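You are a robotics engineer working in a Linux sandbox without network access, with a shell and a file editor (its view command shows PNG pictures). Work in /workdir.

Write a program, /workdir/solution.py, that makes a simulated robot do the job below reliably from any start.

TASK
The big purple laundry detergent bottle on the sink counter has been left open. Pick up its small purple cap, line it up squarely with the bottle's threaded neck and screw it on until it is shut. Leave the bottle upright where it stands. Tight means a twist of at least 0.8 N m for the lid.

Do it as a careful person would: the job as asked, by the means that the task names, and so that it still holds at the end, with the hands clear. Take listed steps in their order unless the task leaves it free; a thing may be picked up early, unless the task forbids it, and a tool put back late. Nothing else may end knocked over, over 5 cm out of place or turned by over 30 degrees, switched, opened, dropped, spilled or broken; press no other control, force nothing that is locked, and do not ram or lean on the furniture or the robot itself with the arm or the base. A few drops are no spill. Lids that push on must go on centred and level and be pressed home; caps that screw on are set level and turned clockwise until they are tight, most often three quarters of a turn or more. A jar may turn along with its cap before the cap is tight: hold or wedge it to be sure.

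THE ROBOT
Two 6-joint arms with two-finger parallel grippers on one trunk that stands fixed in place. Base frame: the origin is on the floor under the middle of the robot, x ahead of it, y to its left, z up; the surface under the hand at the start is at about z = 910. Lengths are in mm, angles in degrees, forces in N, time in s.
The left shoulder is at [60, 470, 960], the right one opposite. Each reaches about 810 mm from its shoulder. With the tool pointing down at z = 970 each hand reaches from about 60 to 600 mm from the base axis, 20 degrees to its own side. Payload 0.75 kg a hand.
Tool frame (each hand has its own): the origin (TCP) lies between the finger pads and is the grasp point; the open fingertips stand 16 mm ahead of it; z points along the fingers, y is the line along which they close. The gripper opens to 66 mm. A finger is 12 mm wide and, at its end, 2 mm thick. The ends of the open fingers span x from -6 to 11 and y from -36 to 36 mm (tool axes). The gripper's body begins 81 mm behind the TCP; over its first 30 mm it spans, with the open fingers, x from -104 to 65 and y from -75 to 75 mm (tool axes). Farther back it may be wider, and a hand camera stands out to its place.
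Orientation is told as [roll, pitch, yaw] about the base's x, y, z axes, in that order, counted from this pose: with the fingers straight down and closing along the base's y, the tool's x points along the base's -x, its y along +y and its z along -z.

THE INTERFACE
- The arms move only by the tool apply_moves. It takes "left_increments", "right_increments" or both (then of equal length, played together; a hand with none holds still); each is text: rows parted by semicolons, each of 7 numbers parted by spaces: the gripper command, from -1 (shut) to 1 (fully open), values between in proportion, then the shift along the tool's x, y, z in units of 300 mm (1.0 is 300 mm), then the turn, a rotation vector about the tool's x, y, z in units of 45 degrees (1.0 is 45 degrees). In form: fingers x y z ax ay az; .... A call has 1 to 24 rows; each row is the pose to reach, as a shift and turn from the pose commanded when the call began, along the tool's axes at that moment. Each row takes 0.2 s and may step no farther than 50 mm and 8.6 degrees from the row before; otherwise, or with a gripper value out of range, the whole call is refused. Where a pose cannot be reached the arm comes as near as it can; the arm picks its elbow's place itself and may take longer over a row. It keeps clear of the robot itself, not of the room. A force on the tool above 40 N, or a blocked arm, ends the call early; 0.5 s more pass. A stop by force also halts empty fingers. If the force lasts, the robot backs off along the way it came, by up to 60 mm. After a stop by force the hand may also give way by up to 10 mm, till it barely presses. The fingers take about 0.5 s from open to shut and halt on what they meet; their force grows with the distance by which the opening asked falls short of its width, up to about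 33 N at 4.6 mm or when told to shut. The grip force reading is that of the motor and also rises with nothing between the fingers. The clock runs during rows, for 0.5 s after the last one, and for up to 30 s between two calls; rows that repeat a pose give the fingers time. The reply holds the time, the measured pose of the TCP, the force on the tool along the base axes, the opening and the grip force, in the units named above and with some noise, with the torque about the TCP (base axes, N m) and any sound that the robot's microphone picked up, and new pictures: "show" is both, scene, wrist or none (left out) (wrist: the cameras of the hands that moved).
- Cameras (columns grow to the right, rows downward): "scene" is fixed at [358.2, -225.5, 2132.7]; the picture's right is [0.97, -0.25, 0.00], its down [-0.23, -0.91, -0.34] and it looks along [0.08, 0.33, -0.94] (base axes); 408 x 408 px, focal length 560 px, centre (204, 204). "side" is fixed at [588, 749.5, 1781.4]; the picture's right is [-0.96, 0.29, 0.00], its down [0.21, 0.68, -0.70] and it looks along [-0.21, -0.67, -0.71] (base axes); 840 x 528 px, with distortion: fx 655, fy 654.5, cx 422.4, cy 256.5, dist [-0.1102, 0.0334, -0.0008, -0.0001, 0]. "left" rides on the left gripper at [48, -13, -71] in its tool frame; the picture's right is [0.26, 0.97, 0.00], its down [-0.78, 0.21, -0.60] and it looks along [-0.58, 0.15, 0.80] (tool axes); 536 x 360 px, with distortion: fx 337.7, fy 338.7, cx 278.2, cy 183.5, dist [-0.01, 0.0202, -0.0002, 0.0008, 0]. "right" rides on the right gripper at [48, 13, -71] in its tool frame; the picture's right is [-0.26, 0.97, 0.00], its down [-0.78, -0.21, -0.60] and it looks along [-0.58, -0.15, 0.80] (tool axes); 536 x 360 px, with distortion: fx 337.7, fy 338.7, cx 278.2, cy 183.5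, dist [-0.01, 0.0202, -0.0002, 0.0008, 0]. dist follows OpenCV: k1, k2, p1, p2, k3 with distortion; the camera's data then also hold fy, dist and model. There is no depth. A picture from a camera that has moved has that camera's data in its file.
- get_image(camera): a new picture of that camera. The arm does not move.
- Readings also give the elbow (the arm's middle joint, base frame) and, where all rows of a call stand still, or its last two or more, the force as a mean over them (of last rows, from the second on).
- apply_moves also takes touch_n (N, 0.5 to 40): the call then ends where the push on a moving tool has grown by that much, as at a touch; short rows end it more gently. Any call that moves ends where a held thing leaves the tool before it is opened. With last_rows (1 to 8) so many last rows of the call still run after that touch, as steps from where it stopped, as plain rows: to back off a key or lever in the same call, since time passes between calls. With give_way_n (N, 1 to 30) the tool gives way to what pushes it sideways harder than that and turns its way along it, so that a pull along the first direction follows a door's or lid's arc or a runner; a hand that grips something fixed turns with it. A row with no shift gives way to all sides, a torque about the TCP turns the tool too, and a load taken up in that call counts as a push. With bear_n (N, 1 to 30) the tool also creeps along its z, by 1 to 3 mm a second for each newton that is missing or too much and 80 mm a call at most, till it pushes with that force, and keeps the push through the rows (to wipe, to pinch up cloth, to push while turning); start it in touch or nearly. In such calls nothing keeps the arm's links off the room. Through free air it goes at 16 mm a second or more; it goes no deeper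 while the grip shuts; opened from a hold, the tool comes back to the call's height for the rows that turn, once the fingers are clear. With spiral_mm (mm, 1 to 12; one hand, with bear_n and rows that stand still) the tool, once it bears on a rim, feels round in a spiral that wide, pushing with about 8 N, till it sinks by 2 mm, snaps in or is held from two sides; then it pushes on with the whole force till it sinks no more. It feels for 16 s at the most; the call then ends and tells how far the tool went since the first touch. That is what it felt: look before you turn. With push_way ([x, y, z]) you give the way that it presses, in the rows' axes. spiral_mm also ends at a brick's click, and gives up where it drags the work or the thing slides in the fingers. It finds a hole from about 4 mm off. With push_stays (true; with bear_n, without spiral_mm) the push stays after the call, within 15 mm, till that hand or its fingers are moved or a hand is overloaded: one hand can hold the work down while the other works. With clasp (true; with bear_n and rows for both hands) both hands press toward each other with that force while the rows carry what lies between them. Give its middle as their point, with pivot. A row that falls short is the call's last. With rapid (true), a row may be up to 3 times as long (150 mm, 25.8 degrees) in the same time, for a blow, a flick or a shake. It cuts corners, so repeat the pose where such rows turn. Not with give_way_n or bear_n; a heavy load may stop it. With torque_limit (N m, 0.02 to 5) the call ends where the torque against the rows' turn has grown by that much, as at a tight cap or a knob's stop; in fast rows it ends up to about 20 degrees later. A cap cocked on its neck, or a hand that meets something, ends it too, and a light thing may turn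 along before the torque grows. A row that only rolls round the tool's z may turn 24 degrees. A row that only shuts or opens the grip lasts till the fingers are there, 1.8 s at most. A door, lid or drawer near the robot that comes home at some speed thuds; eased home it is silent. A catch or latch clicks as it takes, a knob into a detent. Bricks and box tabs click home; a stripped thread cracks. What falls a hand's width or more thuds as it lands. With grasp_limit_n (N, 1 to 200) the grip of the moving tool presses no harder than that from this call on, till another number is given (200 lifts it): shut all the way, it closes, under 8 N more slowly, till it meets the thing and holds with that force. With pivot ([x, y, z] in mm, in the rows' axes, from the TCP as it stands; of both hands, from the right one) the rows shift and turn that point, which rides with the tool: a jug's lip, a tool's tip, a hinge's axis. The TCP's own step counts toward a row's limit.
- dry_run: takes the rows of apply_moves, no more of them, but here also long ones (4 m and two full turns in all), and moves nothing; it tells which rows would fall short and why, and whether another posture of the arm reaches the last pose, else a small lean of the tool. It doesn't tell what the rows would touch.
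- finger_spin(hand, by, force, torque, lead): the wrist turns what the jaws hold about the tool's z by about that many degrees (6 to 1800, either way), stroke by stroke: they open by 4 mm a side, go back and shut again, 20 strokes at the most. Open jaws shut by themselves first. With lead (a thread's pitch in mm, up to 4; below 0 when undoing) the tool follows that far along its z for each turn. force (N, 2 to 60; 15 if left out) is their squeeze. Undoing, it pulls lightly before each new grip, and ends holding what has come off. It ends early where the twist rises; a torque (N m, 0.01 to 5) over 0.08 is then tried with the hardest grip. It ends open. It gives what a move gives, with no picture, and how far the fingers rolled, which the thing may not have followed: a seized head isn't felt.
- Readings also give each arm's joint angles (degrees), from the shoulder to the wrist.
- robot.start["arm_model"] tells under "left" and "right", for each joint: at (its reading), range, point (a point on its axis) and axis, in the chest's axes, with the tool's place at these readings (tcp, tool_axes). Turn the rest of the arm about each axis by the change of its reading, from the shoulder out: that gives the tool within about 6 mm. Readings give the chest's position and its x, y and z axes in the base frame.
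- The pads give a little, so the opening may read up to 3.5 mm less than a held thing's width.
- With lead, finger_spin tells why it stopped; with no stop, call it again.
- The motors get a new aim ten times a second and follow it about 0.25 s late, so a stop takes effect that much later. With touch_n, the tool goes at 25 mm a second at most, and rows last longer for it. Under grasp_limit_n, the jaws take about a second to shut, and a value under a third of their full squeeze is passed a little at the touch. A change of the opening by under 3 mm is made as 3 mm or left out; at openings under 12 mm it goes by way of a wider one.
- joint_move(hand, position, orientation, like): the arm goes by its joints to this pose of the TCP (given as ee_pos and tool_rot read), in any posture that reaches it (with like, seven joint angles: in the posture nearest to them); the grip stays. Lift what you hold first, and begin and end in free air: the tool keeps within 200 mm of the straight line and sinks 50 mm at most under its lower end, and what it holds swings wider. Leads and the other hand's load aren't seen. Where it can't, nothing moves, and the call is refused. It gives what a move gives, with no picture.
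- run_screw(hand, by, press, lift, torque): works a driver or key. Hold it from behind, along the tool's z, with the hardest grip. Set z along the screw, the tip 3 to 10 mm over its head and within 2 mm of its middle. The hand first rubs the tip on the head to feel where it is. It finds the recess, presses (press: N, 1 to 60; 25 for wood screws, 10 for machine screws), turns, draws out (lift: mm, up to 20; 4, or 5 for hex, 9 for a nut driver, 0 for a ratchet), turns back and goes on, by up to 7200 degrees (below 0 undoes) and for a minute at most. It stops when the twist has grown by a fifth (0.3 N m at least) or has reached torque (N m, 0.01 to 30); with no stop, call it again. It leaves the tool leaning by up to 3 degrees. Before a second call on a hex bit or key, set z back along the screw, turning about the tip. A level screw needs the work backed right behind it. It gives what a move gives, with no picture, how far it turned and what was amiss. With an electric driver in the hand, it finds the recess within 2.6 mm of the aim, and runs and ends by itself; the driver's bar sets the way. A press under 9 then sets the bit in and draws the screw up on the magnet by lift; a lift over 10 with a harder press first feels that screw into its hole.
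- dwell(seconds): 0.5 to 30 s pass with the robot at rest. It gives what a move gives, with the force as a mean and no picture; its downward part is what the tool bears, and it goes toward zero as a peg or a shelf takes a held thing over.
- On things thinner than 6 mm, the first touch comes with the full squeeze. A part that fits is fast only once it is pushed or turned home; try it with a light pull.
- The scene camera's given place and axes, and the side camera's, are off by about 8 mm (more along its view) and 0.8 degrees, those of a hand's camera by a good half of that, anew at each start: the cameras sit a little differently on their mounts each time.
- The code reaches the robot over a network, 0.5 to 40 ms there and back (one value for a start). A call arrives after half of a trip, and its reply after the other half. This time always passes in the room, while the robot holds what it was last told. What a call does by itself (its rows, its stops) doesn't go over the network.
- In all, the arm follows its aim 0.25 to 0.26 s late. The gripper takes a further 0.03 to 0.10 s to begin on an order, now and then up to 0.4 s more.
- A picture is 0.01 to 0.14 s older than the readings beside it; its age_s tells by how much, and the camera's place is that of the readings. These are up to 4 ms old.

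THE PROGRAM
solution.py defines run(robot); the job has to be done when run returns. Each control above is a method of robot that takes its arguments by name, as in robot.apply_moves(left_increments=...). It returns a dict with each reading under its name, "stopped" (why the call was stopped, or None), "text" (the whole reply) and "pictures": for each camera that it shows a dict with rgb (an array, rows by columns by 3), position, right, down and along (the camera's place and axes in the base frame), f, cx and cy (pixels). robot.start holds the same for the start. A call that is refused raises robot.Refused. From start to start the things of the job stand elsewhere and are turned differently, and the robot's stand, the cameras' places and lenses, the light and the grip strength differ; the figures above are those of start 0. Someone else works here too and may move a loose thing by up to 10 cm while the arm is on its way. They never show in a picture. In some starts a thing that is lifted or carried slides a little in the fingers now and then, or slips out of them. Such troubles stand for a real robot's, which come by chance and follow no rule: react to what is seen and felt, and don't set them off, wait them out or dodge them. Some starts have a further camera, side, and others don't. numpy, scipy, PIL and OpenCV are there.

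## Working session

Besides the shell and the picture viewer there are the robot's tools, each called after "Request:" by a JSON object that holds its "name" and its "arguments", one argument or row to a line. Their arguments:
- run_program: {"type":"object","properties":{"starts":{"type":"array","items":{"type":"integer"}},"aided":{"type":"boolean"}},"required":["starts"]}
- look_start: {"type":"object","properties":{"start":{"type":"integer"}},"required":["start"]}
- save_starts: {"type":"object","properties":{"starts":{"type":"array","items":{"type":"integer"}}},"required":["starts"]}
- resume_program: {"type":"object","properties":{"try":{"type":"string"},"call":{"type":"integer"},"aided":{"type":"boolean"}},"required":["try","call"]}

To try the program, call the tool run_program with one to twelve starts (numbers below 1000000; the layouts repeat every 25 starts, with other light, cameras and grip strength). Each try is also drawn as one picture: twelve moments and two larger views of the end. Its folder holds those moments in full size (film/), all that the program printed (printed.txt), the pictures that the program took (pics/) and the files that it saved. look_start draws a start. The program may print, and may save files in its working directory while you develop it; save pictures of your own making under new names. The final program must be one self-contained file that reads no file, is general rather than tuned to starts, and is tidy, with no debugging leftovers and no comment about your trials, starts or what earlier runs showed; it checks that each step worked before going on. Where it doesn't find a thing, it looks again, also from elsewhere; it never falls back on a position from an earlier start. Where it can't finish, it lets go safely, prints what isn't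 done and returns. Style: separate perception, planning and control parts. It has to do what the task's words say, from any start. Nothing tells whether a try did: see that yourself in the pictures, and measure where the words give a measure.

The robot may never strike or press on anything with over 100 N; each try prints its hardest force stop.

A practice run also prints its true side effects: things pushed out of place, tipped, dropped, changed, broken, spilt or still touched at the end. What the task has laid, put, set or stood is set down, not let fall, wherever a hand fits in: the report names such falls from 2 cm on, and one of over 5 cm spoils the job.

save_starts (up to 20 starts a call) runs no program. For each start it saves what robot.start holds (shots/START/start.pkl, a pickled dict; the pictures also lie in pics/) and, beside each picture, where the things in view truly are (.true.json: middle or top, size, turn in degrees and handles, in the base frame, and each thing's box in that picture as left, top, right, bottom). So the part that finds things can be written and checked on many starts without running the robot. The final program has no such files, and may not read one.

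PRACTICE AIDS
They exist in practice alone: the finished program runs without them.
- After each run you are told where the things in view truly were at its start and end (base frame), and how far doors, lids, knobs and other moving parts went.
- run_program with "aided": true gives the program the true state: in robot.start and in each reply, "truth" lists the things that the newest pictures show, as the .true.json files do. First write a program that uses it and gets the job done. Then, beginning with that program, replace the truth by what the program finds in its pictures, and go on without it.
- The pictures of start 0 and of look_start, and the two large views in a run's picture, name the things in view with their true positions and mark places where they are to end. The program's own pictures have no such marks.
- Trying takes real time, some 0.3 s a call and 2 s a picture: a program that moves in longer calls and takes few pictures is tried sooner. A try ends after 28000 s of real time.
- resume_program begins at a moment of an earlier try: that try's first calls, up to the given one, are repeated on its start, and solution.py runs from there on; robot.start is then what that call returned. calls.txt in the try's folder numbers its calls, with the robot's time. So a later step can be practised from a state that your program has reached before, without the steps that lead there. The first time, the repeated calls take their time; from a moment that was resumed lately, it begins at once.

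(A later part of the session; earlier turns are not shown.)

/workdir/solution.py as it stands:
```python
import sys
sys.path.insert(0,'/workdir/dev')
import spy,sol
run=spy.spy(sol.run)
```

```bash
cd /workdir; cat dev/spy.py; cat dev/build.sh; cat dev/ls.py
```

```text
"""dev-only: run dev/sol.py with logging"""
import sys,pickle,time,traceback,functools,numpy as np
sys.path.insert(0,'/workdir/dev')
import sol,lib,cv2
np.set_printoptions(precision=1,suppress=True,linewidth=220)
class Rec:
    def __init__(s,robot,base=0): s.r=robot;s.start=robot.start;s.Refused=robot.Refused;s.log=[s.slim(robot.start)];s.last={};s.base=base;s.T=lib.things(robot.start)
    def slim(s,r):
        r=dict(r)
        if r.get('pictures'): r['pictures']={k:{**p,'rgb':cv2.imencode('.jpg',p['rgb'][:,:,::-1],[1,96])[1]} for k,p in r['pictures'].items()}
        return r
    @property
    def n(s): return s.base+len(s.log)-1
    def __getattr__(s,n):
        if n.startswith('__'): raise AttributeError(n)
        def f(**kw):
            r=getattr(s.r,n)(**kw);s.log.append({**s.slim(r),'call':(n,kw)})
            for h in [h for h in('left','right') if h+'_increments' in kw or kw.get('hand')==h]:
                R=lib.rpy2R(r[h+'_tool_rot']);o=' '.join(f'{k}={v}' for k,v in kw.items() if 'incre' not in k and k not in('hand','position','orientation'))
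                print('#%d t%.0f %s n%d p%s ypr%s F%s T%s g%.1f/%.0f q%s %s'%(s.n,r['t'],h[0],kw.get(h+'_increments','').count(';')+1,r[h+'_ee_pos'],lib.ypr(R),np.round(r[h+'_force']).astype(int),r[h+'_torque'],r[h+'_finger_gap'],r[h+'_grip_force'],np.round(r[h+'_joint angles']).astype(int)[[0,1,3,4,5,6]],o))
            if r.get('stopped'): print('!',s.n,'STOP',r['stopped'][:200])
            ex=[l for l in r['text'].split('\n') if l and not l.startswith(('t:','left_','right_','chest','left joints','right joints','taken','stopped in')) and 'stops so far' not in l]
            if ex and n!='get_image' and not(n=='joint_move' and s.n<12): print('!',s.n,'TXT',' | '.join(ex)[:300])
            if r.get('pictures') and 'truth' in r:
                s.T={**s.T,**lib.things(r)};s.log[-1]['T']=s.T
                cur={k:(t['centre'],t['yaw'],t['tilt']) for k,t in s.T.items()}
                if cur!=s.last: print('T',s.n,' '.join(f'{k[:3]} {[int(a) for a in v[0]]} y{v[1]:.0f} t{v[2]}' for k,v in sorted(cur.items())),'rel %.0f'%sol.wrap(cur['lid'][1]-cur['laundry detergent'][1]) if len(cur)==2 else '')
                s.last=cur
            return r
        return f
def patch(R):
    def wrapf(owner,name,fmt):
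        fn=getattr(owner,name)
        @functools.wraps(fn)
        def g(*a,**k):
            out=fn(*a,**k);t=fmt(out,*a,**k)
            if t: print(t)
            return out
        setattr(owner,name,g)
    def keep(kind,view,**k):
        R.fits.append(dict(kind=kind,n=getattr(view,'n',None),cam=getattr(view,'cam',None),origin=view.origin,axes=view.axes,T=R.T,**k))
    R.fits=[]
    init=sol.View.__init__
    def vinit(s,p):
        init(s,p);s.n=R.n;s.cam=next(iter(R.log[-1].get('pictures') or {None:0}))
    sol.View.__init__=vinit
    names={sol.CAP_RINGS:'cap',sol.SEATED_RINGS:'seated',sol.NECK_RINGS:'neck'}
    def cyl(o,view,g,rings,*a,**k):
        keep(names[rings],view,guess=g.top,top=o.top,axis=o.axis,seen=o.seen)
        t=R.T.get('laundry detergent' if names[rings]=='neck' else 'lid');e=''
        if t: e='err%s'%(o.top-np.r_[t['centre'][:2],1162 if names[rings]=='neck' else t['centre'][2]+20])
        return f'v {view.n} {view.cam} {names[rings]} {o.top} moved{o.top-g.top} tilt{o.axis[:2]*57.3} seen {o.seen:.2f} {e}'
    wrapf(sol,'locate_cylinder',cyl)
    def bot(o,views,foot,yaws,*a,**k):
        for v in views: keep('bottle',v,foot=o.foot,yaw=o.yaw,capped=(a[0] if a else k.get('capped',False)),nyaw=len(yaws))
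        t=R.T.get('laundry detergent');e=''
        if t: e='err%s %.0f'%(o.foot-np.r_[t['centre'][:2],910],sol.wrap(o.yaw-t['yaw']))
        return f'v {views[0].n} bottle {o.foot} yaw {o.yaw:.0f} match {o.match:.2f} {e}'
    wrapf(sol,'fit_bottle',bot)
    wrapf(sol,'fit_mount',lambda o,v,p,*a:f'v mount {o[0]-p} seen {o[2]:.2f}')
    wrapf(sol,'level_correction',lambda o,*a:f'l {R.n} corr {o[0]} sd {np.sqrt(np.trace(o[1])):.2f}')
    wrapf(sol,'turning_shift',lambda o,l,f,c:f'v shift {o} clutter {len(c)}')
    wrapf(sol.Arm,'go',lambda o,s,p,*a,**k:f'g {R.n} {s.hand[0]} miss {s.pose()[0]-p} lag {s.lag[0]}{s.lag[1]}')
    def step(name):
        fn=getattr(sol.Job,name)
        def g(s,*a,**k):
            print(f'== {R.n} {name}',*[np.round(x,1) for x in a if np.ndim(x)==0 or len(x)==3])
            if name in TOP: R.states[R.n,name]=state(s)
            return fn(s,*a,**k)
        setattr(sol.Job,name,g)
    R.states={}
    for n in TOP+['stroke','find_neck','line_up','slip_on']:
        if hasattr(sol.Job,n): step(n)
TOP='survey prepare pick_cap pass_cap seat_cap start_thread present_handle hold_handle tighten leave_handle put_back withdraw'.split()
def state(j):
    return pickle.dumps(({k:v for k,v in j.__dict__.items() if k not in('robot','left','right')},[{k:v for k,v in a.__dict__.items() if k not in('robot','readings')} for a in(j.left,j.right)]))
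def restore(R,run,call):
    d=pickle.load(open(f'/workdir/runs/{run}/spy.pkl','rb'));job,arms=pickle.loads([v for (n,_),v in d['states'].items() if n==call][0])
    now=R.start;first=load(run)[0];R.start=first;j=sol.Job(R);j.__dict__.update(job)
    for a,x in zip((j.left,j.right),arms):a.__dict__.update(x)
    last=[r for r in d['log'][:call-d['base']+1] if 'left_ee_pos' in r][-1]
    j.left.readings.update({k:v for k,v in {**last,**now}.items() if k!='pictures'});R.log[0]['first']=d['log'][0].get('first',d['log'][0])
    return j
def unpack(r):
    return {**r,'pictures':{k:{**p,'rgb':cv2.imdecode(p['rgb'],1)[:,:,::-1].copy()} for k,p in r['pictures'].items()}} if r.get('pictures') else r
def load(run):
    l=pickle.load(open(f'/workdir/runs/{run}/spy.pkl','rb'))['log'];return [unpack(l[0].get('first',l[0]))]
def spy(fn,base=0):
    def run(robot):
        so=sys.stdout;sys.stdout=open('out.txt','w');R=Rec(robot,base);patch(R);t0=time.time()
        try: fn(R)
        except Exception as e: traceback.print_exc(file=sys.stdout);print('EXC',repr(e),'at',R.n,file=so)
        print('== end',R.n,'real %.0fs'%(time.time()-t0))
        sys.stdout.flush();sys.stdout=so;pickle.dump(dict(log=R.log,fits=R.fits,states=R.states,base=base),open('spy.pkl','wb'))
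    return run
#!/bin/bash
# build.sh [final] : dev/src -> dev/sol.py ; solution.py = spy wrapper or the pure file
cd /workdir; cat dev/src/*.py > dev/sol.py; python3 -m pyflakes dev/sol.py 2>/dev/null; python3 -c "import sys;sys.path.insert(0,'dev');import sol"
if [ "$1" = final ]; then cp dev/sol.py solution.py; else printf "import sys\nsys.path.insert(0,'/workdir/dev')\nimport spy,sol\nrun=spy.spy(sol.run)\n" > solution.py; fi
import sys,cv2,numpy as np,pickle,glob
# usage: ls.py run cols scale call[:cam] ...   -> dev/m0.png
d=pickle.load(open(glob.glob(f'/workdir/runs/*{sys.argv[1]}')[-1]+'/spy.pkl','rb'));log=d['log'];cols,sc=int(sys.argv[2]),float(sys.argv[3]);ims=[]
for a in sys.argv[4:]:
    k,_,cam=a.partition(':')
    for c,p in log[int(k)-d['base']]['pictures'].items():
        if cam and c!=cam: continue
        im=cv2.imdecode(p['rgb'],1)
        if c in('left','right'): im=im[::-1,::-1]
        s=sc*360/im.shape[0]
        im=cv2.resize(np.ascontiguousarray(im),None,fx=s,fy=s,interpolation=cv2.INTER_AREA if s<1 else cv2.INTER_CUBIC)
        cv2.putText(im,f'{k} {c}',(4,16),0,0.5,(0,255,255),1);ims.append(im)
H=max(i.shape[0] for i in ims);W=max(i.shape[1] for i in ims)
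ims=[cv2.copyMakeBorder(i,0,H-i.shape[0],0,W-i.shape[1],0) for i in ims]
while len(ims)%cols:ims.append(np.zeros_like(ims[0]))
cv2.imwrite('/workdir/dev/m0.png',np.vstack([np.hstack(ims[r:r+cols]) for r in range(0,len(ims),cols)]))
```

```bash
cd /workdir; awk '/== .* line_up/{f=1} f' runs/022_start0/out.txt | cut -c1-230 | head -70
```

```text
== 65 line_up [ 551.2  195.8 1234.2]
#66 t100 l n6 p[497.2, 229.5, 1205.6] ypr[-29.   17.2  -0.5] F[0 0 6] T[0.2, 0.49, 0.0] g55.5/32 q[ 29 -10 100   2  17  -2] 
g 66 l miss [ 0.7  2.  -3.7] lag [ 0.1 -3.  -0.8 -1.1 -0.9  1.1][ 0.1 -0.2  0.3 -0.1 -0.4  0.4]
#67 t102 l n7 p[535.9, 207.4, 1206.2] ypr[-29.   15.7   0.4] F[-12   5  -5] T[0.29, 0.35, 0.02] g55.5/32 q[29 -2 92  0 16  0] 
#68 t103 l n3 p[537.2, 205.1, 1207.6] ypr[-28.9  15.7  -1.4] F[-13   5  -8] T[-0.16, -0.4, 0.01] g55.5/32 q[29 -1 91  1 16  0] 
#69 t104 l n3 p[535.6, 206.5, 1202.8] ypr[-28.7  16.5  -0.7] F[18 -7  4] T[-0.17, -0.31, 0.04] g55.5/32 q[29 -1 92  0 16  1] 
#70 t105 l n3 p[535.6, 205.0, 1207.1] ypr[-29.7  16.4   1.6] F[-12   6  -7] T[-0.14, -0.38, 0.03] g55.5/32 q[29 -1 91  0 17 -2] 
#71 t106 l n3 p[535.7, 205.6, 1203.6] ypr[-29.1  16.5   0.1] F[2 0 7] T[0.18, 0.35, 0.01] g55.5/33 q[29 -1 91  0 16  0] 
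g 71 l miss [-0.5 -0.4 -0.6] lag [-0.2 -2.8 -0.1  1.9 -0.4 -0.1][ 0.  -0.1  0.   1.1 -0.1 -0.9]
#72 t107 l n1 p[535.7, 205.5, 1203.6] ypr[-29.1  16.5   0.1] F[ 1 -1  7] T[0.23, 0.37, -0.03] g55.5/32 q[29 -1 91  0 16  0] show=wrist
T 72 lau [541, 192, 1051] y-33 t0 lid [541, 191, 1214] y125 t3 rel 158
l 72 corr [-0.  -0.4 -0.2] sd 0.26
v 72 left cap [ 552.5  193.7 1236.6] moved[ 2.2 -1.  -4.5] tilt[ 3.3 -2.3] seen 0.71 err[11.5  2.7  2.6]
#73 t108 r n1 p[387.9, 4.5, 1134.4] ypr[57.2 42.6 -1.6] F[-3 -6  0] T[-0.14, 0.01, 0.02] g66.0/0 q[55 14 69  0 49 -3] show=wrist
l 73 corr [-0.1 -0.1  0.1] sd 0.27
v 73 right neck [ 537.3  197.5 1159.3] moved[1.4 2.2 1.3] tilt[-0.  0.] seen 0.98 err[-3.7  5.5 -2.7]
v 73 right cap [ 542.1  201.9 1232. ] moved[ 3.4  6.5 -0.6] tilt[ 0. -0.] seen 0.78 err[ 1.1 10.9 -2. ]
#74 t109 l n3 p[538.2, 205.4, 1208.0] ypr[-28.5  12.8  -1.1] F[13 -7  3] T[0.2, 0.4, 0.03] g55.5/32 q[29 -2 93 -1 11  2] 
#75 t110 l n3 p[536.6, 205.7, 1206.8] ypr[-28.7  12.4  -1.3] F[15 -8  6] T[0.19, 0.42, 0.0] g55.5/32 q[29 -2 94 -1 10  2] 
#76 t111 l n3 p[538.6, 208.1, 1203.6] ypr[-28.9  13.   -0.3] F[-10   4  -4] T[0.0, -0.14, 0.01] g55.5/32 q[29 -2 94  2 11 -1] 
#77 t112 l n3 p[538.0, 205.6, 1205.1] ypr[-29.3  13.   -0.4] F[-11   5  -3] T[0.1, 0.04, -0.01] g55.5/33 q[29 -1 94  3 11 -3] 
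#78 t113 l n3 p[537.5, 204.3, 1205.3] ypr[-28.8  12.8  -0.2] F[ 8 -6  0] T[0.32, 0.4, 0.06] g55.5/32 q[29 -2 94 -2 11  2] 
g 78 l miss [-0.5 -2.1 -1.6] lag [-0.1 -2.9 -0.4  1.1 -0.8  1.4][-0.1 -0.1  0.2  1.1 -0.2 -1.1]
#79 t114 l n1 p[537.4, 204.2, 1205.6] ypr[-28.8  12.8  -0.2] F[10 -6  1] T[0.28, 0.39, 0.03] g55.5/32 q[29 -2 94 -2 11  2] show=wrist
T 79 lau [541, 192, 1051] y-33 t0 lid [541, 189, 1217] y125 t0 rel 158
l 79 corr [ 0.   0.  -0.2] sd 0.27
v 79 left cap [ 552.2  192.2 1240. ] moved[ 0.4 -0.1  0.2] tilt[ 0.7 -0.4] seen 0.67 err[11.2  3.2  3. ]
#80 t115 r n1 p[387.9, 4.9, 1134.0] ypr[57.2 42.6 -1.6] F[-4 -4 -1] T[-0.07, 0.03, -0.03] g66.0/0 q[55 14 69  0 49 -3] show=wrist
T 80 lau [541, 192, 1051] y-33 t0 lid [541, 189, 1217] y125 t1 rel 158
l 80 corr [-0.1 -0.1  0. ] sd 0.27
v 80 right neck [ 537.5  197.6 1159.4] moved[1.6 2.3 1.4] tilt[-0.  0.] seen 0.97 err[-3.5  5.6 -2.6]
v 80 right cap [ 542.7  200.4 1235.8] moved[ 5.6  5.6 -0.6] tilt[-0.  0.] seen 0.72 err[ 1.7 11.4 -1.2]
#81 t116 l n3 p[536.5, 205.2, 1208.6] ypr[-28.4  11.9  -2.7] F[14 -9  6] T[0.3, 0.41, 0.01] g55.5/32 q[29 -2 94 -1 10  4] 
#82 t117 l n3 p[537.5, 206.5, 1209.0] ypr[-28.6  11.7  -0.5] F[13 -6  6] T[0.16, 0.47, 0.03] g55.5/33 q[29 -2 94 -2 10  2] 
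#83 t118 l n3 p[538.6, 209.1, 1205.1] ypr[-28.8  12.1   1.1] F[13 -9  2] T[-0.1, -0.38, 0.03] g55.5/32 q[29 -2 95 -1  9  0] 
#84 t119 l n3 p[537.4, 207.4, 1206.3] ypr[-28.6  12.2  -1.1] F[ 2 -2 -9] T[-0.09, -0.45, -0.01] g55.5/32 q[29 -2 94  0 10  2] 
g 84 l miss [ 0.   0.4 -0.3] lag [-0.1 -2.9 -0.4  1.1 -0.8  0.1][ 0.  -0.1  0.4 -0.2 -0.1 -0.9]
#85 t120 l n1 p[537.3, 207.4, 1206.8] ypr[-28.5  12.2  -1.1] F[ 3 -2 -7] T[-0.12, -0.42, 0.02] g55.5/33 q[29 -2 94  0 10  2] show=wrist
T 85 lau [541, 192, 1051] y-33 t0 lid [541, 192, 1218] y125 t1 rel 158
l 85 corr [-0.  -0.2 -0.2] sd 0.26
v 85 left cap [ 552.2  196.  1241.8] moved[0.2 0.  0.1] tilt[0.8 0.7] seen 0.65 err[11.2  4.   3.8]
#86 t121 r n1 p[387.9, 5.0, 1133.6] ypr[57.2 42.7 -1.6] F[-2 -3  0] T[-0.08, 0.02, -0.02] g66.0/0 q[55 14 69  0 49 -3] show=wrist
T 86 lau [541, 192, 1051] y-33 t0 lid [541, 192, 1219] y125 t1 rel 158
l 86 corr [ 0.1 -0.2 -0.1] sd 0.24
v 86 right neck [ 537.9  197.1 1160.4] moved[2.  1.9 2.4] tilt[-0.  0.] seen 0.97 err[-3.1  5.1 -1.6]
v 86 right cap [ 541.1  201.3 1237.8] moved[ 3.4  3.6 -1.7] tilt[-0.  0.] seen 0.69 err[ 0.1  9.3 -1.2]
== 86 slip_on [ 551.7  195.6 1234.2]
#87 t124 l n11 p[537.8, 208.0, 1187.8] ypr[-28.3  11.8  -0.2] F[-1  2  3] T[-0.12, -0.06, 0.03] g55.5/32 q[29 -2 98 -7  6  7] 
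#88 t127 l n13 p[535.5, 205.9, 1170.1] ypr[-29.   10.5  -0.2] F[ 5 -7 13] T[0.26, 0.58, 0.01] g55.5/33 q[ 29  -1 102 -16   0  16] 
#89 t130 l n11 p[534.6, 208.4, 1221.7] ypr[-28.9  12.2  -0. ] F[ 3 -2 -8] T[-0.17, -0.41, -0.01] g55.5/32 q[29 -2 92  0 13  0] 
g 89 l miss [-1.9  1.2 -2.5] lag [-0.1 -2.3 -1.2  1.1 -0.8  1.4][ 0.1 -0.1  0.4 -1.5  0.2 -0.9]
== 89 find_neck
#90 t132 l n10 p[391.4, 279.4, 1235.5] ypr[-29.4  38.4  -0.4] F[ 5  0 -6] T[-0.26, -0.35, -0.03] g55.5/32 q[ 30 -22  93   0  58   1] 
g 90 l miss [1.  2.9 0.7] lag [-0.1 -2.3 -1.1  1.1 -0.8 -0.1][-0.1 -0.1  0.4  0.1 -0.1 -0.9]
#91 t133 l n1 p[391.3, 279.4, 1235.8] ypr[-29.4  38.4  -0.4] F[ 4 -1 -6] T[-0.27, -0.36, -0.04] g55.5/32 q[ 30 -22  93   0  58   1] show=wrist
T 91 lau [540, 193, 1051] y-33 t0 lid [400, 267, 1234] y123 t28 rel 156
l 91 corr [ 0.1 -0.3  0.1] sd 0.31
v 91 left cap [ 418.3  265.6 1253.1] moved[-1.3  0.4 -6.1] tilt[ 23.9 -13.2] seen 0.72 err[18.3 -1.4 -0.9]
v 91 left neck [ 494.8  221.3 1165.6] moved[-41.1  26.    3.6] tilt[-0.  0.] seen 0.35 err[-45.2  28.3   3.6]
Traceback (most recent call last):
  File "/workdir/dev/spy.py", line 91, in run
    try: fn(R)
         ~~^^^
  File "/workdir/dev/sol.py", line 1084, in run
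    Job(robot).do()
    ~~~~~~~~~~~~~^^
  File "/workdir/dev/sol.py", line 1073, in do
    self.seat_cap()
    ~~~~~~~~~~~~~^^
  File "/workdir/dev/spy.py", line 69, in g
```

```bash
cd /workdir; awk '/== .* line_up/{f=1} /present_handle/{f=0} f' runs/022_start4/out.txt | cut -c1-230 | head -60; nproc; free -g
```

```text
== 61 line_up [ 664.   182.  1235.7]
#62 t98 l n6 p[622.4, 204.2, 1212.1] ypr[-25.6  12.6  -1. ] F[ 2 -2  7] T[0.24, 0.38, 0.02] g55.7/32 q[25 13 73  3 16 -2] 
#63 t100 l n4 p[622.7, 209.6, 1227.3] ypr[-25.3  11.   -0.4] F[ 1 -3 -8] T[-0.07, -0.37, 0.03] g55.7/34 q[25 13 72  2 16 -2] 
#64 t101 l n3 p[622.8, 209.3, 1217.8] ypr[-25.1  11.8  -0.3] F[2 1 7] T[0.16, 0.39, -0.01] g55.7/32 q[25 13 73  2 16 -2] 
g 64 l miss [ 0.8  2.9 -0.8] lag [-0.1 -2.5 -0.6  0.4 -0.2  0.3][ 0.2 -0.1 -0.7 -0.4 -0.2 -0.2]
#65 t103 l n7 p[663.8, 187.1, 1208.6] ypr[-25.5  12.3  -0.3] F[-19  10 -10] T[-0.22, -0.27, 0.01] g55.7/33 q[25 24 59  2 20 -2] 
#66 t104 l n3 p[661.7, 186.6, 1217.4] ypr[-26.   11.7  -0.3] F[ 0  1 -8] T[-0.21, -0.3, 0.04] g55.7/33 q[25 23 58  3 21 -3] 
#67 t105 l n3 p[662.0, 186.2, 1215.9] ypr[-25.8  11.6  -0.5] F[0 0 4] T[0.27, 0.27, 0.01] g55.7/33 q[25 23 58  3 20 -2] 
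#68 t106 l n3 p[663.4, 187.2, 1214.5] ypr[-25.6  11.7  -0.7] F[-2  2  2] T[-0.07, -0.03, -0.03] g55.7/33 q[25 23 58  2 20 -2] 
#69 t107 l n3 p[662.0, 186.2, 1214.6] ypr[-26.   11.9  -0.6] F[22 -9  7] T[0.12, 0.27, -0.02] g55.7/32 q[25 23 58  4 20 -3] 
g 69 l miss [-0.7 -1.   1. ] lag [-0.1 -2.4 -0.6 -1.  -0.1  0.6][ 0.2 -0.3 -0.3 -0.6 -0.3 -0.2]
#70 t108 l n1 p[661.9, 186.3, 1214.7] ypr[-26.   11.9  -0.6] F[ 21 -10   7] T[0.17, 0.33, -0.03] g55.7/33 q[25 23 58  4 20 -3] show=wrist
T 70 lau [667, 181, 1051] y128 t0 lid [666, 180, 1220] y127 t0 rel -1
l 70 corr [ 0.   0.1 -0.2] sd 0.53
v 70 left cap [ 663.5  181.2 1243.9] moved[ 0.3 -0.   0.3] tilt[ 0.5 -0. ] seen 0.66 err[-2.5  1.2  3.9]
#71 t109 r n1 p[479.7, 12.3, 1120.9] ypr[48.6 44.4  0.1] F[-5 -6 -2] T[0.03, 0.08, 0.04] g65.5/0 q[49 31 44  0 59  1] show=wrist
l 71 corr [-0.   0.2 -0.1] sd 0.33
v 71 right neck [ 666.9  189.7 1165.8] moved[5.8 3.9 0.8] tilt[ 0. -0.] seen 0.98 err[-0.1  8.7  3.8]
v 71 right cap [ 669.9  192.3 1246.2] moved[3.6 3.4 1.1] tilt[0. 0.] seen 0.53 err[ 3.9 12.3  6.2]
#72 t110 l n3 p[662.6, 187.0, 1213.5] ypr[-26.1  11.6   0.7] F[ 22 -10   8] T[0.05, 0.48, -0.07] g55.7/32 q[25 23 59  3 20 -4] 
g 72 l miss [-0.3  0.   0.1] lag [-0.1 -2.4 -0.6 -1.8 -0.3  0.6][ 0.3 -0.3 -0.2 -0.6 -0.3  1.7]
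#73 t111 l n1 p[662.5, 187.0, 1213.5] ypr[-26.   11.6   0.7] F[22 -9  8] T[0.02, 0.41, 0.01] g55.7/32 q[25 23 59  3 20 -4] show=wrist
T 73 lau [667, 181, 1051] y128 t0 lid [666, 181, 1219] y127 t1 rel -1
l 73 corr [0.  0.1 0. ] sd 0.59
v 73 left cap [ 663.7  181.3 1242.7] moved[0. 0. 0.] tilt[-0.3 -1. ] seen 0.63 err[-2.3  0.3  3.7]
#74 t112 r n1 p[479.7, 12.4, 1120.7] ypr[48.6 44.4  0.1] F[-4 -5 -1] T[0.01, 0.05, -0.01] g65.5/0 q[49 31 44  0 59  1] show=wrist
l 74 corr [-0.  -0.1 -0.2] sd 0.35
v 74 right neck [ 667.   188.9 1166. ] moved[5.9 3.2 1. ] tilt[-0.  0.] seen 0.97 err[0.  7.9 4. ]
v 74 right cap [ 672.1  193.6 1245.9] moved[5.8 5.2 1.8] tilt[-0.  0.] seen 0.47 err[ 6.1 12.6  6.9]
#75 t113 l n3 p[663.6, 188.1, 1212.1] ypr[-25.4  11.5   0.1] F[-11   5  -4] T[-0.02, -0.37, 0.07] g55.7/32 q[25 23 59  2 19 -2] 
#76 t114 l n3 p[662.8, 186.6, 1212.3] ypr[-25.7  11.6  -0.4] F[-12   5  -3] T[0.14, 0.17, 0.0] g55.7/32 q[25 23 59  2 19 -2] 
#77 t115 l n3 p[662.9, 186.6, 1212.3] ypr[-25.7  11.6  -0.3] F[-5  3  0] T[0.11, 0.37, -0.08] g55.7/32 q[25 23 59  2 19 -2] 
#78 t116 l n3 p[663.0, 186.6, 1212.4] ypr[-25.7  11.6  -0.3] F[-13   7  -6] T[-0.05, 0.03, -0.03] g55.7/32 q[25 23 59  2 19 -2] 
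#79 t118 l n3 p[663.3, 186.4, 1213.9] ypr[-25.7  11.3  -0.4] F[-15   5  -6] T[0.2, 0.17, 0.01] g55.7/33 q[25 23 59  2 19 -2] 
g 79 l miss [ 0.2 -0.4  0.4] lag [-0.1 -2.4 -0.8 -1.  -0.6  0.6][ 0.3 -0.3 -0.2 -0.6 -0.3  1.3]
#80 t118 l n1 p[663.3, 186.3, 1213.9] ypr[-25.7  11.3  -0.4] F[-15   6  -5] T[0.15, 0.14, 0.0] g55.7/32 q[25 23 59  2 19 -2] show=wrist
T 80 lau [667, 181, 1051] y128 t0 lid [668, 180, 1220] y127 t1 rel -1
l 80 corr [-0.  -0.1 -0.2] sd 0.53
v 80 left cap [ 664.7  181.1 1243.3] moved[ 0.1 -0.   0.1] tilt[0. 0.] seen 0.68 err[-3.3  1.1  3.3]
#81 t119 r n1 p[479.9, 12.8, 1120.3] ypr[48.6 44.5  0.1] F[-2 -4 -1] T[0.01, 0.08, 0.0] g65.5/0 q[49 31 44  0 59  0] show=wrist
l 81 corr [ 0.1  0.  -0.1] sd 0.37
v 81 right neck [ 667.9  189.3 1166.3] moved[6.8 3.6 1.3] tilt[ 0. -0.] seen 0.97 err[0.9 8.3 4.3]
v 81 right cap [ 673.   192.2 1246.5] moved[4.8 3.6 1.4] tilt[0. 0.] seen 0.53 err[ 5.  12.2  6.5]
== 81 slip_on [ 664.1  182.  1235.7]
#82 t122 l n11 p[663.3, 186.5, 1199.5] ypr[-25.6  11.   -0.3] F[20 -8  7] T[0.12, 0.38, -0.06] g55.7/33 q[25 23 62  2 16 -2] 
#83 t125 l n13 p[661.6, 186.8, 1173.7] ypr[-25.6  10.4  -0.2] F[20 -7  7] T[0.15, 0.49, -0.04] g55.7/33 q[25 22 69  3  9 -3] 
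== 83 start_thread
v shift [-27. -36.   0.] clutter 114
#84 t128 l n13 p[666.0, 190.3, 1172.8] ypr[-51.   10.8   0.2] F[-19   2  -2] T[-0.16, -0.24, 0.46] g55.7/33 q[ 15  30  57  68  39 -70] 
#85 t131 l n13 p[645.0, 166.0, 1173.2] ypr[-50.2  10.9   1.7] F[22 -2  6] T[0.22, -0.07, -0.34] g55.7/32 q[ 19  26  63  68  33 -72] 
#86 t133 l n5 p[639.9, 155.8, 1173.1] ypr[-50.1  11.    1.1] F[13 -1  1] T[0.0, -0.02, -0.2] g55.7/33 q[ 20  25  64  67  32 -71] 
#87 t134 l n2 p[641.4, 158.5, 1172.6] ypr[-49.4  11.5   0.4] F[-4  4 -5] T[-0.26, 0.08, -0.35] g55.7/32 q[ 20  25  63  66  32 -69] 
#88 t135 l n1 p[641.1, 157.7, 1173.0] ypr[-49.6  11.4   0.8] F[1 1 0] T[-0.05, 0.2, -0.36] g65.5/0 q[ 20  25  63  66  32 -69] 
#89 t137 l n7 p[624.6, 179.8, 1171.9] ypr[-49.5  11.3   1.3] F[19 -8  2] T[0.07, -0.12, 0.34] g65.5/0 q[ 18  20  72  72  32 -77] 
#90 t138 l n5 p[608.9, 195.7, 1188.6] ypr[-50.3  20.4  -0.8] F[ 0 -1 -9] T[-0.21, -0.19, 0.22] g65.5/0 q[ 17  18  66  50  42 -54] 
#91 t140 r n3 p[477.1, 6.4, 1126.6] ypr[48.7 44.   0. ] F[18 22  9] T[-0.03, 0.07, -0.04] g65.5/0 q[49 29 47  0 58  0] 
g 91 r miss [-0.6  4.   1.3] lag [-0.3 -3.1 -0.5  0.1 -0.8 -0.2][ 0.1 -0.5  1.2 -0.   0.  -0.1]
#92 t140 r n1 p[477.1, 6.2, 1126.7] ypr[48.7 44.   0. ] F[17 20  9] T[-0.04, 0.04, -0.02] g65.5/0 q[49 29 47  0 58  0] show=wrist
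T 92 lau [642, 148, 1051] y128 t0 lid [642, 148, 1179] y101 t0 rel -27
l 92 corr [-0.1 -0.   0. ] sd 0.34
2
               total        used        free      shared  buff/cache   available
Mem:               3           0           3           0           0           3
Swap:              0           0           0
```

```bash
cd /workdir; awk '/== .* pick_cap/{f=1} /line_up/{f=0} f' runs/022_start0/out.txt | grep -v "^l " | cut -c1-170 | sed 's/ lag .*//'
```

```text
== 15 pick_cap
#16 t26 r n19 p[507.9, -107.6, 1046.4] ypr[42.4 65.  -1.3] F[-16 -14  -8] T[0.27, -0.19, 0.02] g66.0/0 q[39 28 56  0 71 -4] 
#17 t27 r n4 p[505.2, -106.3, 1069.4] ypr[42.7 62.1 -1.9] F[15 11  4] T[-0.09, 0.31, 0.0] g66.0/0 q[39 26 56  0 70 -4] 
#18 t29 r n3 p[502.3, -105.7, 1057.2] ypr[42.7 63.8 -2. ] F[1 0 4] T[0.03, 0.1, 0.04] g66.0/0 q[40 26 57  0 70 -4] 
g 18 r miss [-2.5  0.1 -0.1]
#19 t29 r n1 p[502.2, -105.6, 1056.9] ypr[42.7 63.8 -2. ] F[-5 -6 -1] T[0.23, -0.12, 0.0] g66.0/0 q[40 26 57  0 70 -4] show=wrist
T 19 lau [541, 192, 1051] y-33 t0 lid [570, -50, 930] y90 t0 rel 123
v 19 right cap [568.8 -43.5 941.7] moved[-13.1   1.2  -8.3] tilt[-0. -0.] seen 0.93 err[-1.2  6.5 -8.3]
#20 t31 r n7 p[540.1, -72.7, 977.5] ypr[41.6 48.4 -2. ] F[1 1 6] T[-0.28, 0.29, 0.05] g66.0/0 q[40 29 74  0 36 -2] 
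g 20 r miss [1.7 0.3 1.8]
#21 t32 r n1 p[540.0, -72.8, 977.2] ypr[41.6 48.4 -2. ] F[1 1 6] T[-0.23, 0.22, -0.02] g66.0/0 q[40 29 74  0 36 -2] show=wrist
v 21 right cap [566.2 -43.8 943.6] moved[-2.6 -0.3  1.9] tilt[-0. -0.] seen 0.78 err[-3.8  6.2 -6.4]
#22 t34 r n4 p[559.1, -55.2, 959.9] ypr[42.  48.9 -2.1] F[-16 -14  -2] T[0.2, -0.29, 0.02] g66.0/0 q[40 36 66  0 38 -3] 
#23 t35 r n3 p[559.7, -52.0, 965.8] ypr[42.3 48.2 -1.8] F[-2 -1 -5] T[-0.19, 0.13, 0.0] g66.0/0 q[40 36 65  1 38 -4] 
#24 t36 r n3 p[560.7, -51.5, 966.4] ypr[42.4 47.8 -1.9] F[17 14  1] T[-0.13, 0.37, 0.0] g66.0/0 q[40 36 65  0 37 -4] 
#25 t37 r n3 p[558.5, -54.5, 957.6] ypr[41.7 48.5 -1.9] F[18 14 -2] T[0.13, 0.01, 0.01] g66.0/0 q[40 36 66 -1 37 -2] 
#26 t38 r n3 p[559.0, -52.3, 964.2] ypr[42.1 48.3 -1.9] F[-2 -2 -7] T[0.17, -0.36, 0.0] g66.0/0 q[40 36 65  0 38 -3] 
g 26 r miss [0.5 1.2 2.8]
#27 t39 r n1 p[559.0, -52.2, 964.7] ypr[42.1 48.3 -1.9] F[-1  0 -8] T[0.16, -0.32, -0.02] g66.0/0 q[40 36 65  0 38 -3] show=wrist
v 27 right cap [566.3 -43.8 944.4] moved[0.1 0.1 0.7] tilt[ 0. -0.] seen 0.53 err[-3.7  6.2 -5.6]
v 27 right cap [566.3 -43.8 944.4] moved[11.   7.5 -5.6] tilt[ 0. -0.] seen 0.54 err[-3.7  6.2 -5.6]
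v 27 right cap [566.3 -43.8 944.4] moved[11.   7.5 -5.6] tilt[ 0. -0.] seen 0.54 err[-3.7  6.2 -5.6]
#28 t41 r n6 p[568.5, -45.0, 945.7] ypr[41.6 49.1 -1.4] F[-16 -14  -2] T[0.19, -0.07, -0.02] g66.0/0 q[40 40 61  0 38 -2] 
#29 t42 r n3 p[570.3, -43.2, 947.6] ypr[42.1 48.8 -1.8] F[-13  -9   0] T[-0.14, 0.03, -0.03] g66.0/0 q[40 40 60  0 39 -3] 
g 29 r miss [ 0.2  0.9 -1. ]
#30 t43 r n1 p[571.6, -43.3, 947.7] ypr[41.7 48.8 -1.8] F[-8 -6  2] T[-0.07, -0.02, 0.02] g55.5/33 q[40 40 60  0 39 -2] 
#31 t45 r n8 p[558.2, -54.0, 1000.3] ypr[41.7 49.1 -1.6] F[ 1  0 -9] T[0.18, -0.27, 0.02] g55.5/33 q[40 34 60  0 45 -2] 
== 31 pass_cap
#32 t50 l n19 p[339.9, 29.6, 1225.0] ypr[-57.8  34.1  -1.3] F[ -8  13 -12] T[-0.32, -0.3, 0.06] g66.0/0 q[57  1 74  2 49  0] 
g 32 l miss [-0.7 -3.4 -2.9]
#33 t52 r n9 p[468.1, -129.4, 1077.2] ypr[41.7 48.4 -1.6] F[ 7  8 -2] T[0.14, -0.3, -0.01] g55.5/33 q[40  8 86  0 44 -3] 
g 33 r miss [-1.2 -0.7 -1.1]
#34 t54 r n10 p[466.1, -132.1, 1238.7] ypr[41.8 49.5 -1.6] F[-16 -13 -19] T[0.3, -0.22, 0.04] g55.5/33 q[40 17 40  0 82 -3] 
g 34 r miss [-1.5 -1.3 -4.2]
#35 t56 r n6 p[412.6, -70.1, 1239.6] ypr[50.3 47.9 -1.6] F[-5 -7 -5] T[0.09, 0.08, 0.08] g55.5/33 q[49 17 41  0 80 -2] 
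g 35 r miss [1.2 2.8 1.6]
#36 t57 r n1 p[412.6, -70.1, 1239.5] ypr[50.3 47.9 -1.6] F[-5 -8 -5] T[0.09, 0.03, 0.1] g55.5/33 q[49 17 41  0 80 -2] show=wrist
T 36 lau [541, 192, 1051] y-33 t0 lid [411, -75, 1216] y101 t6 rel 134
#37 t58 l n1 p[339.3, 28.9, 1225.6] ypr[-57.8  34.1  -1.3] F[-4  8 -6] T[-0.21, -0.19, 0.02] g66.0/0 q[57  2 73  2 49  0] show=wrist
v 37 left cap [ 423.7  -75.7 1238.5] moved[13.2 -8.7  1.9] tilt[-4.6 -4.5] seen 0.83 err[12.7 -0.7  2.5]
#38 t61 l n12 p[386.0, -22.2, 1204.8] ypr[-56.7  29.8  -1. ] F[-9 15 -8] T[0.34, 0.34, -0.02] g66.0/0 q[56 13 65  2 42  0] 
#39 t62 l n3 p[391.1, -20.3, 1206.6] ypr[-56.4  29.2  -0.4] F[-7 10 -6] T[0.03, 0.14, -0.04] g66.0/0 q[56 13 65  1 42 -1] 
#40 t63 l n3 p[387.3, -23.8, 1204.8] ypr[-56.9  29.4  -0.5] F[-7 10 -6] T[-0.3, -0.11, 0.01] g66.0/0 q[56 13 65  1 42 -1] 
#41 t64 l n3 p[389.6, -17.7, 1212.8] ypr[-56.9  28.9  -0.8] F[ 0 -3 -8] T[-0.32, -0.31, 0.04] g66.0/0 q[55 12 64  2 42 -2] 
#42 t65 l n3 p[394.0, -22.5, 1198.3] ypr[-56.   30.4  -0.9] F[-9 14 -9] T[0.0, -0.09, 0.02] g66.0/0 q[56 14 64  1 42  0] 
g 42 l miss [ 4.4 -1.3 -7. ]
#43 t66 l n1 p[394.0, -22.6, 1198.4] ypr[-56.   30.4  -0.9] F[-8 14 -8] T[0.01, -0.05, 0.02] g66.0/0 q[56 14 64  1 42  0] show=wrist
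T 43 lau [541, 192, 1051] y-33 t0 lid [412, -74, 1215] y101 t6 rel 134
v 43 left cap [ 421.   -73.8 1238.6] moved[-2.7  1.9  0.1] tilt[-4.  -4.9] seen 0.77 err[9.  0.2 3.6]
#44 t68 l n6 p[405.6, -45.6, 1216.9] ypr[-57.   24.2   0.9] F[-6  9 -3] T[0.43, 0.16, -0.01] g66.0/0 q[56 18 59  1 38 -2] 
#45 t69 l n3 p[404.6, -49.5, 1203.8] ypr[-57.3  25.8  -0.6] F[ 0 -2  4] T[-0.06, -0.18, 0.01] g66.0/0 q[56 18 59  2 38 -2] 
#46 t70 l n3 p[406.3, -47.7, 1199.0] ypr[-56.3  26.4  -1.1] F[ 14 -20   9] T[0.15, 0.19, -0.02] g66.0/0 q[56 18 60  2 38  0] 
#47 t71 l n3 p[407.1, -46.4, 1205.3] ypr[-56.5  25.3  -0.5] F[ 3 -8 -2] T[0.37, 0.26, 0.01] g66.0/0 q[56 18 60  1 38 -1] 
g 47 l miss [-0.3  0.4  0.1]
#48 t72 l n1 p[407.1, -46.3, 1205.7] ypr[-56.5  25.2  -0.5] F[ 5 -7 -1] T[0.29, 0.26, 0.0] g66.0/0 q[56 18 60  1 38 -1] show=wrist
v 48 left cap [ 421.4  -73.5 1237.7] moved[ 0.4  0.2 -0.9] tilt[-3.7 -5.5] seen 0.63 err[9.4 0.5 2.7]
#49 t74 l n6 p[420.5, -65.5, 1208.1] ypr[-57.2  25.4   0.4] F[-20  27 -17] T[-0.65, -0.68, -0.31] g66.0/0 q[56 24 49  2 42 -2] 
#50 t75 l n3 p[421.0, -66.4, 1208.1] ypr[-57.1  25.3   0.5] F[-18  28 -16] T[-0.72, -0.44, -0.55] g66.0/0 q[56 24 49  2 42 -2] 
#51 t76 l n3 p[422.4, -68.5, 1207.0] ypr[-56.8  25.1   0.1] F[-19  26 -14] T[-0.65, -0.86, -0.34] g66.0/0 q[56 25 49  1 42 -2] 
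#52 t77 l n3 p[421.6, -68.6, 1202.0] ypr[-56.5  25.7  -0.8] F[  8 -15   5] T[-0.27, -0.57, -0.18] g66.0/0 q[56 25 49  2 42 -1] 
#53 t78 l n3 p[421.9, -68.2, 1202.9] ypr[-56.4  25.6  -0.5] F[ 2 -3 -4] T[-0.11, -0.25, -0.31] g66.0/0 q[56 25 49  1 42 -1] 
g 53 l miss [-0.1 -0.3 -1.8]
#54 t80 l n1 p[423.1, -67.0, 1203.0] ypr[-56.7  25.8   0.6] F[ 0 -3 -1] T[0.12, -0.75, 0.24] g55.8/33 q[56 25 49  1 42 -2] 
#55 t80 r n1 p[426.6, -82.4, 1242.1] ypr[48.2 47.4 -2.4] F[15  1 20] T[-0.11, 1.15, 0.57] g64.5/0 q[47 17 41 -1 80 -2] 
#56 t82 r n8 p[408.3, -100.4, 1269.7] ypr[48.5 48.6 -1.6] F[-13 -13 -18] T[0.2, -0.28, -0.09] g66.0/0 q[47 17 34  0 88 -2] 
#57 t84 r n7 p[336.1, -176.9, 1266.7] ypr[48.5 48.3 -1.5] F[ 8 10 14] T[-0.33, 0.2, -0.02] g66.0/0 q[47 -9 69  0 78 -2] 
g 57 r miss [-1.6  0.4  0.6]
#58 t87 l n10 p[330.4, 50.1, 1248.3] ypr[-57.2  33.8  -1.1] F[  9 -11   6] T[-0.4, -0.21, -0.05] g55.5/33 q[57 -2 73  1 53  0] 
g 58 l miss [-0.5 -0.5 -0.1]
== 58 seat_cap
#59 t90 r n13 p[387.8, 2.5, 1133.7] ypr[57.1 42.9 -1.6] F[ -8 -12  -5] T[-0.37, 0.16, -0.05] g66.0/0 q[55 14 70  0 49 -3] 
g 59 r miss [ 2.7 -1.   0. ]
#60 t91 r n1 p[387.8, 2.6, 1133.9] ypr[57.1 42.9 -1.6] F[ -8 -12  -5] T[-0.4, 0.17, -0.03] g66.0/0 q[55 14 70  0 49 -3] show=wrist
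T 60 lau [541, 192, 1051] y-33 t0 lid [331, 31, 1262] y98 t10 rel 131
v 60 bottle [535.9 195.3 906. ] yaw -30 match 0.73 err[-5.1  3.3 -4. ] 3
v 60 bottle [535.9 195.3 906. ] yaw -34 match 0.73 err[-5.1  3.3 -4. ] -1
== 61 find_neck
#62 t94 l n13 p[411.1, 270.3, 1227.7] ypr[-30.9  38.   -0.7] F[10 -8  7] T[-0.18, -0.42, 0.06] g55.5/32 q[ 28 -19  92   3  55  -2] 
g 62 l miss [1.8 1.2 2.6]
#63 t95 l n1 p[411.0, 270.4, 1227.6] ypr[-30.9  38.1  -0.7] F[10 -8  7] T[-0.13, -0.44, 0.1] g55.5/33 q[ 28 -19  92   3  55  -2] show=wrist
T 63 lau [541, 192, 1051] y-33 t0 lid [421, 258, 1238] y123 t18 rel 156
v 63 left cap [ 437.2  258.4 1257.7] moved[16.4 -6.  -3.1] tilt[16. -9.] seen 0.80 err[16.2  0.4 -0.3]
v 63 left neck [ 553.1  194.9 1162.1] moved[17.2 -0.4  0.1] tilt[ 0. -0.] seen 1.00 err[12.1  2.9  0.1]
#64 t97 l n6 p[468.9, 239.7, 1210.0] ypr[-29.3  33.4  -1.7] F[-10   6  -6] T[0.15, 0.5, -0.04] g55.5/32 q[ 29 -10  89   2  44   0] 
g 64 l miss [ 0.8 -0.9  4. ]
#65 t98 l n1 p[469.0, 239.6, 1210.2] ypr[-29.3  33.4  -1.7] F[-7  6 -5] T[0.13, 0.44, -0.02] g55.5/33 q[ 29 -10  89   2  44   0] show=wrist
T 65 lau [541, 192, 1051] y-33 t0 lid [479, 226, 1220] y124 t17 rel 157
v 65 left cap [ 494.5  227.7 1240.1] moved[ 1.6 -1.  -2.5] tilt[15.4 -7.1] seen 0.75 err[15.5  1.7  0.1]
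v 65 left neck [ 551.2  195.8 1163.2] moved[-1.9  0.9  1.1] tilt[-0. -0.] seen 1.00 err[10.2  3.8  1.2]
```

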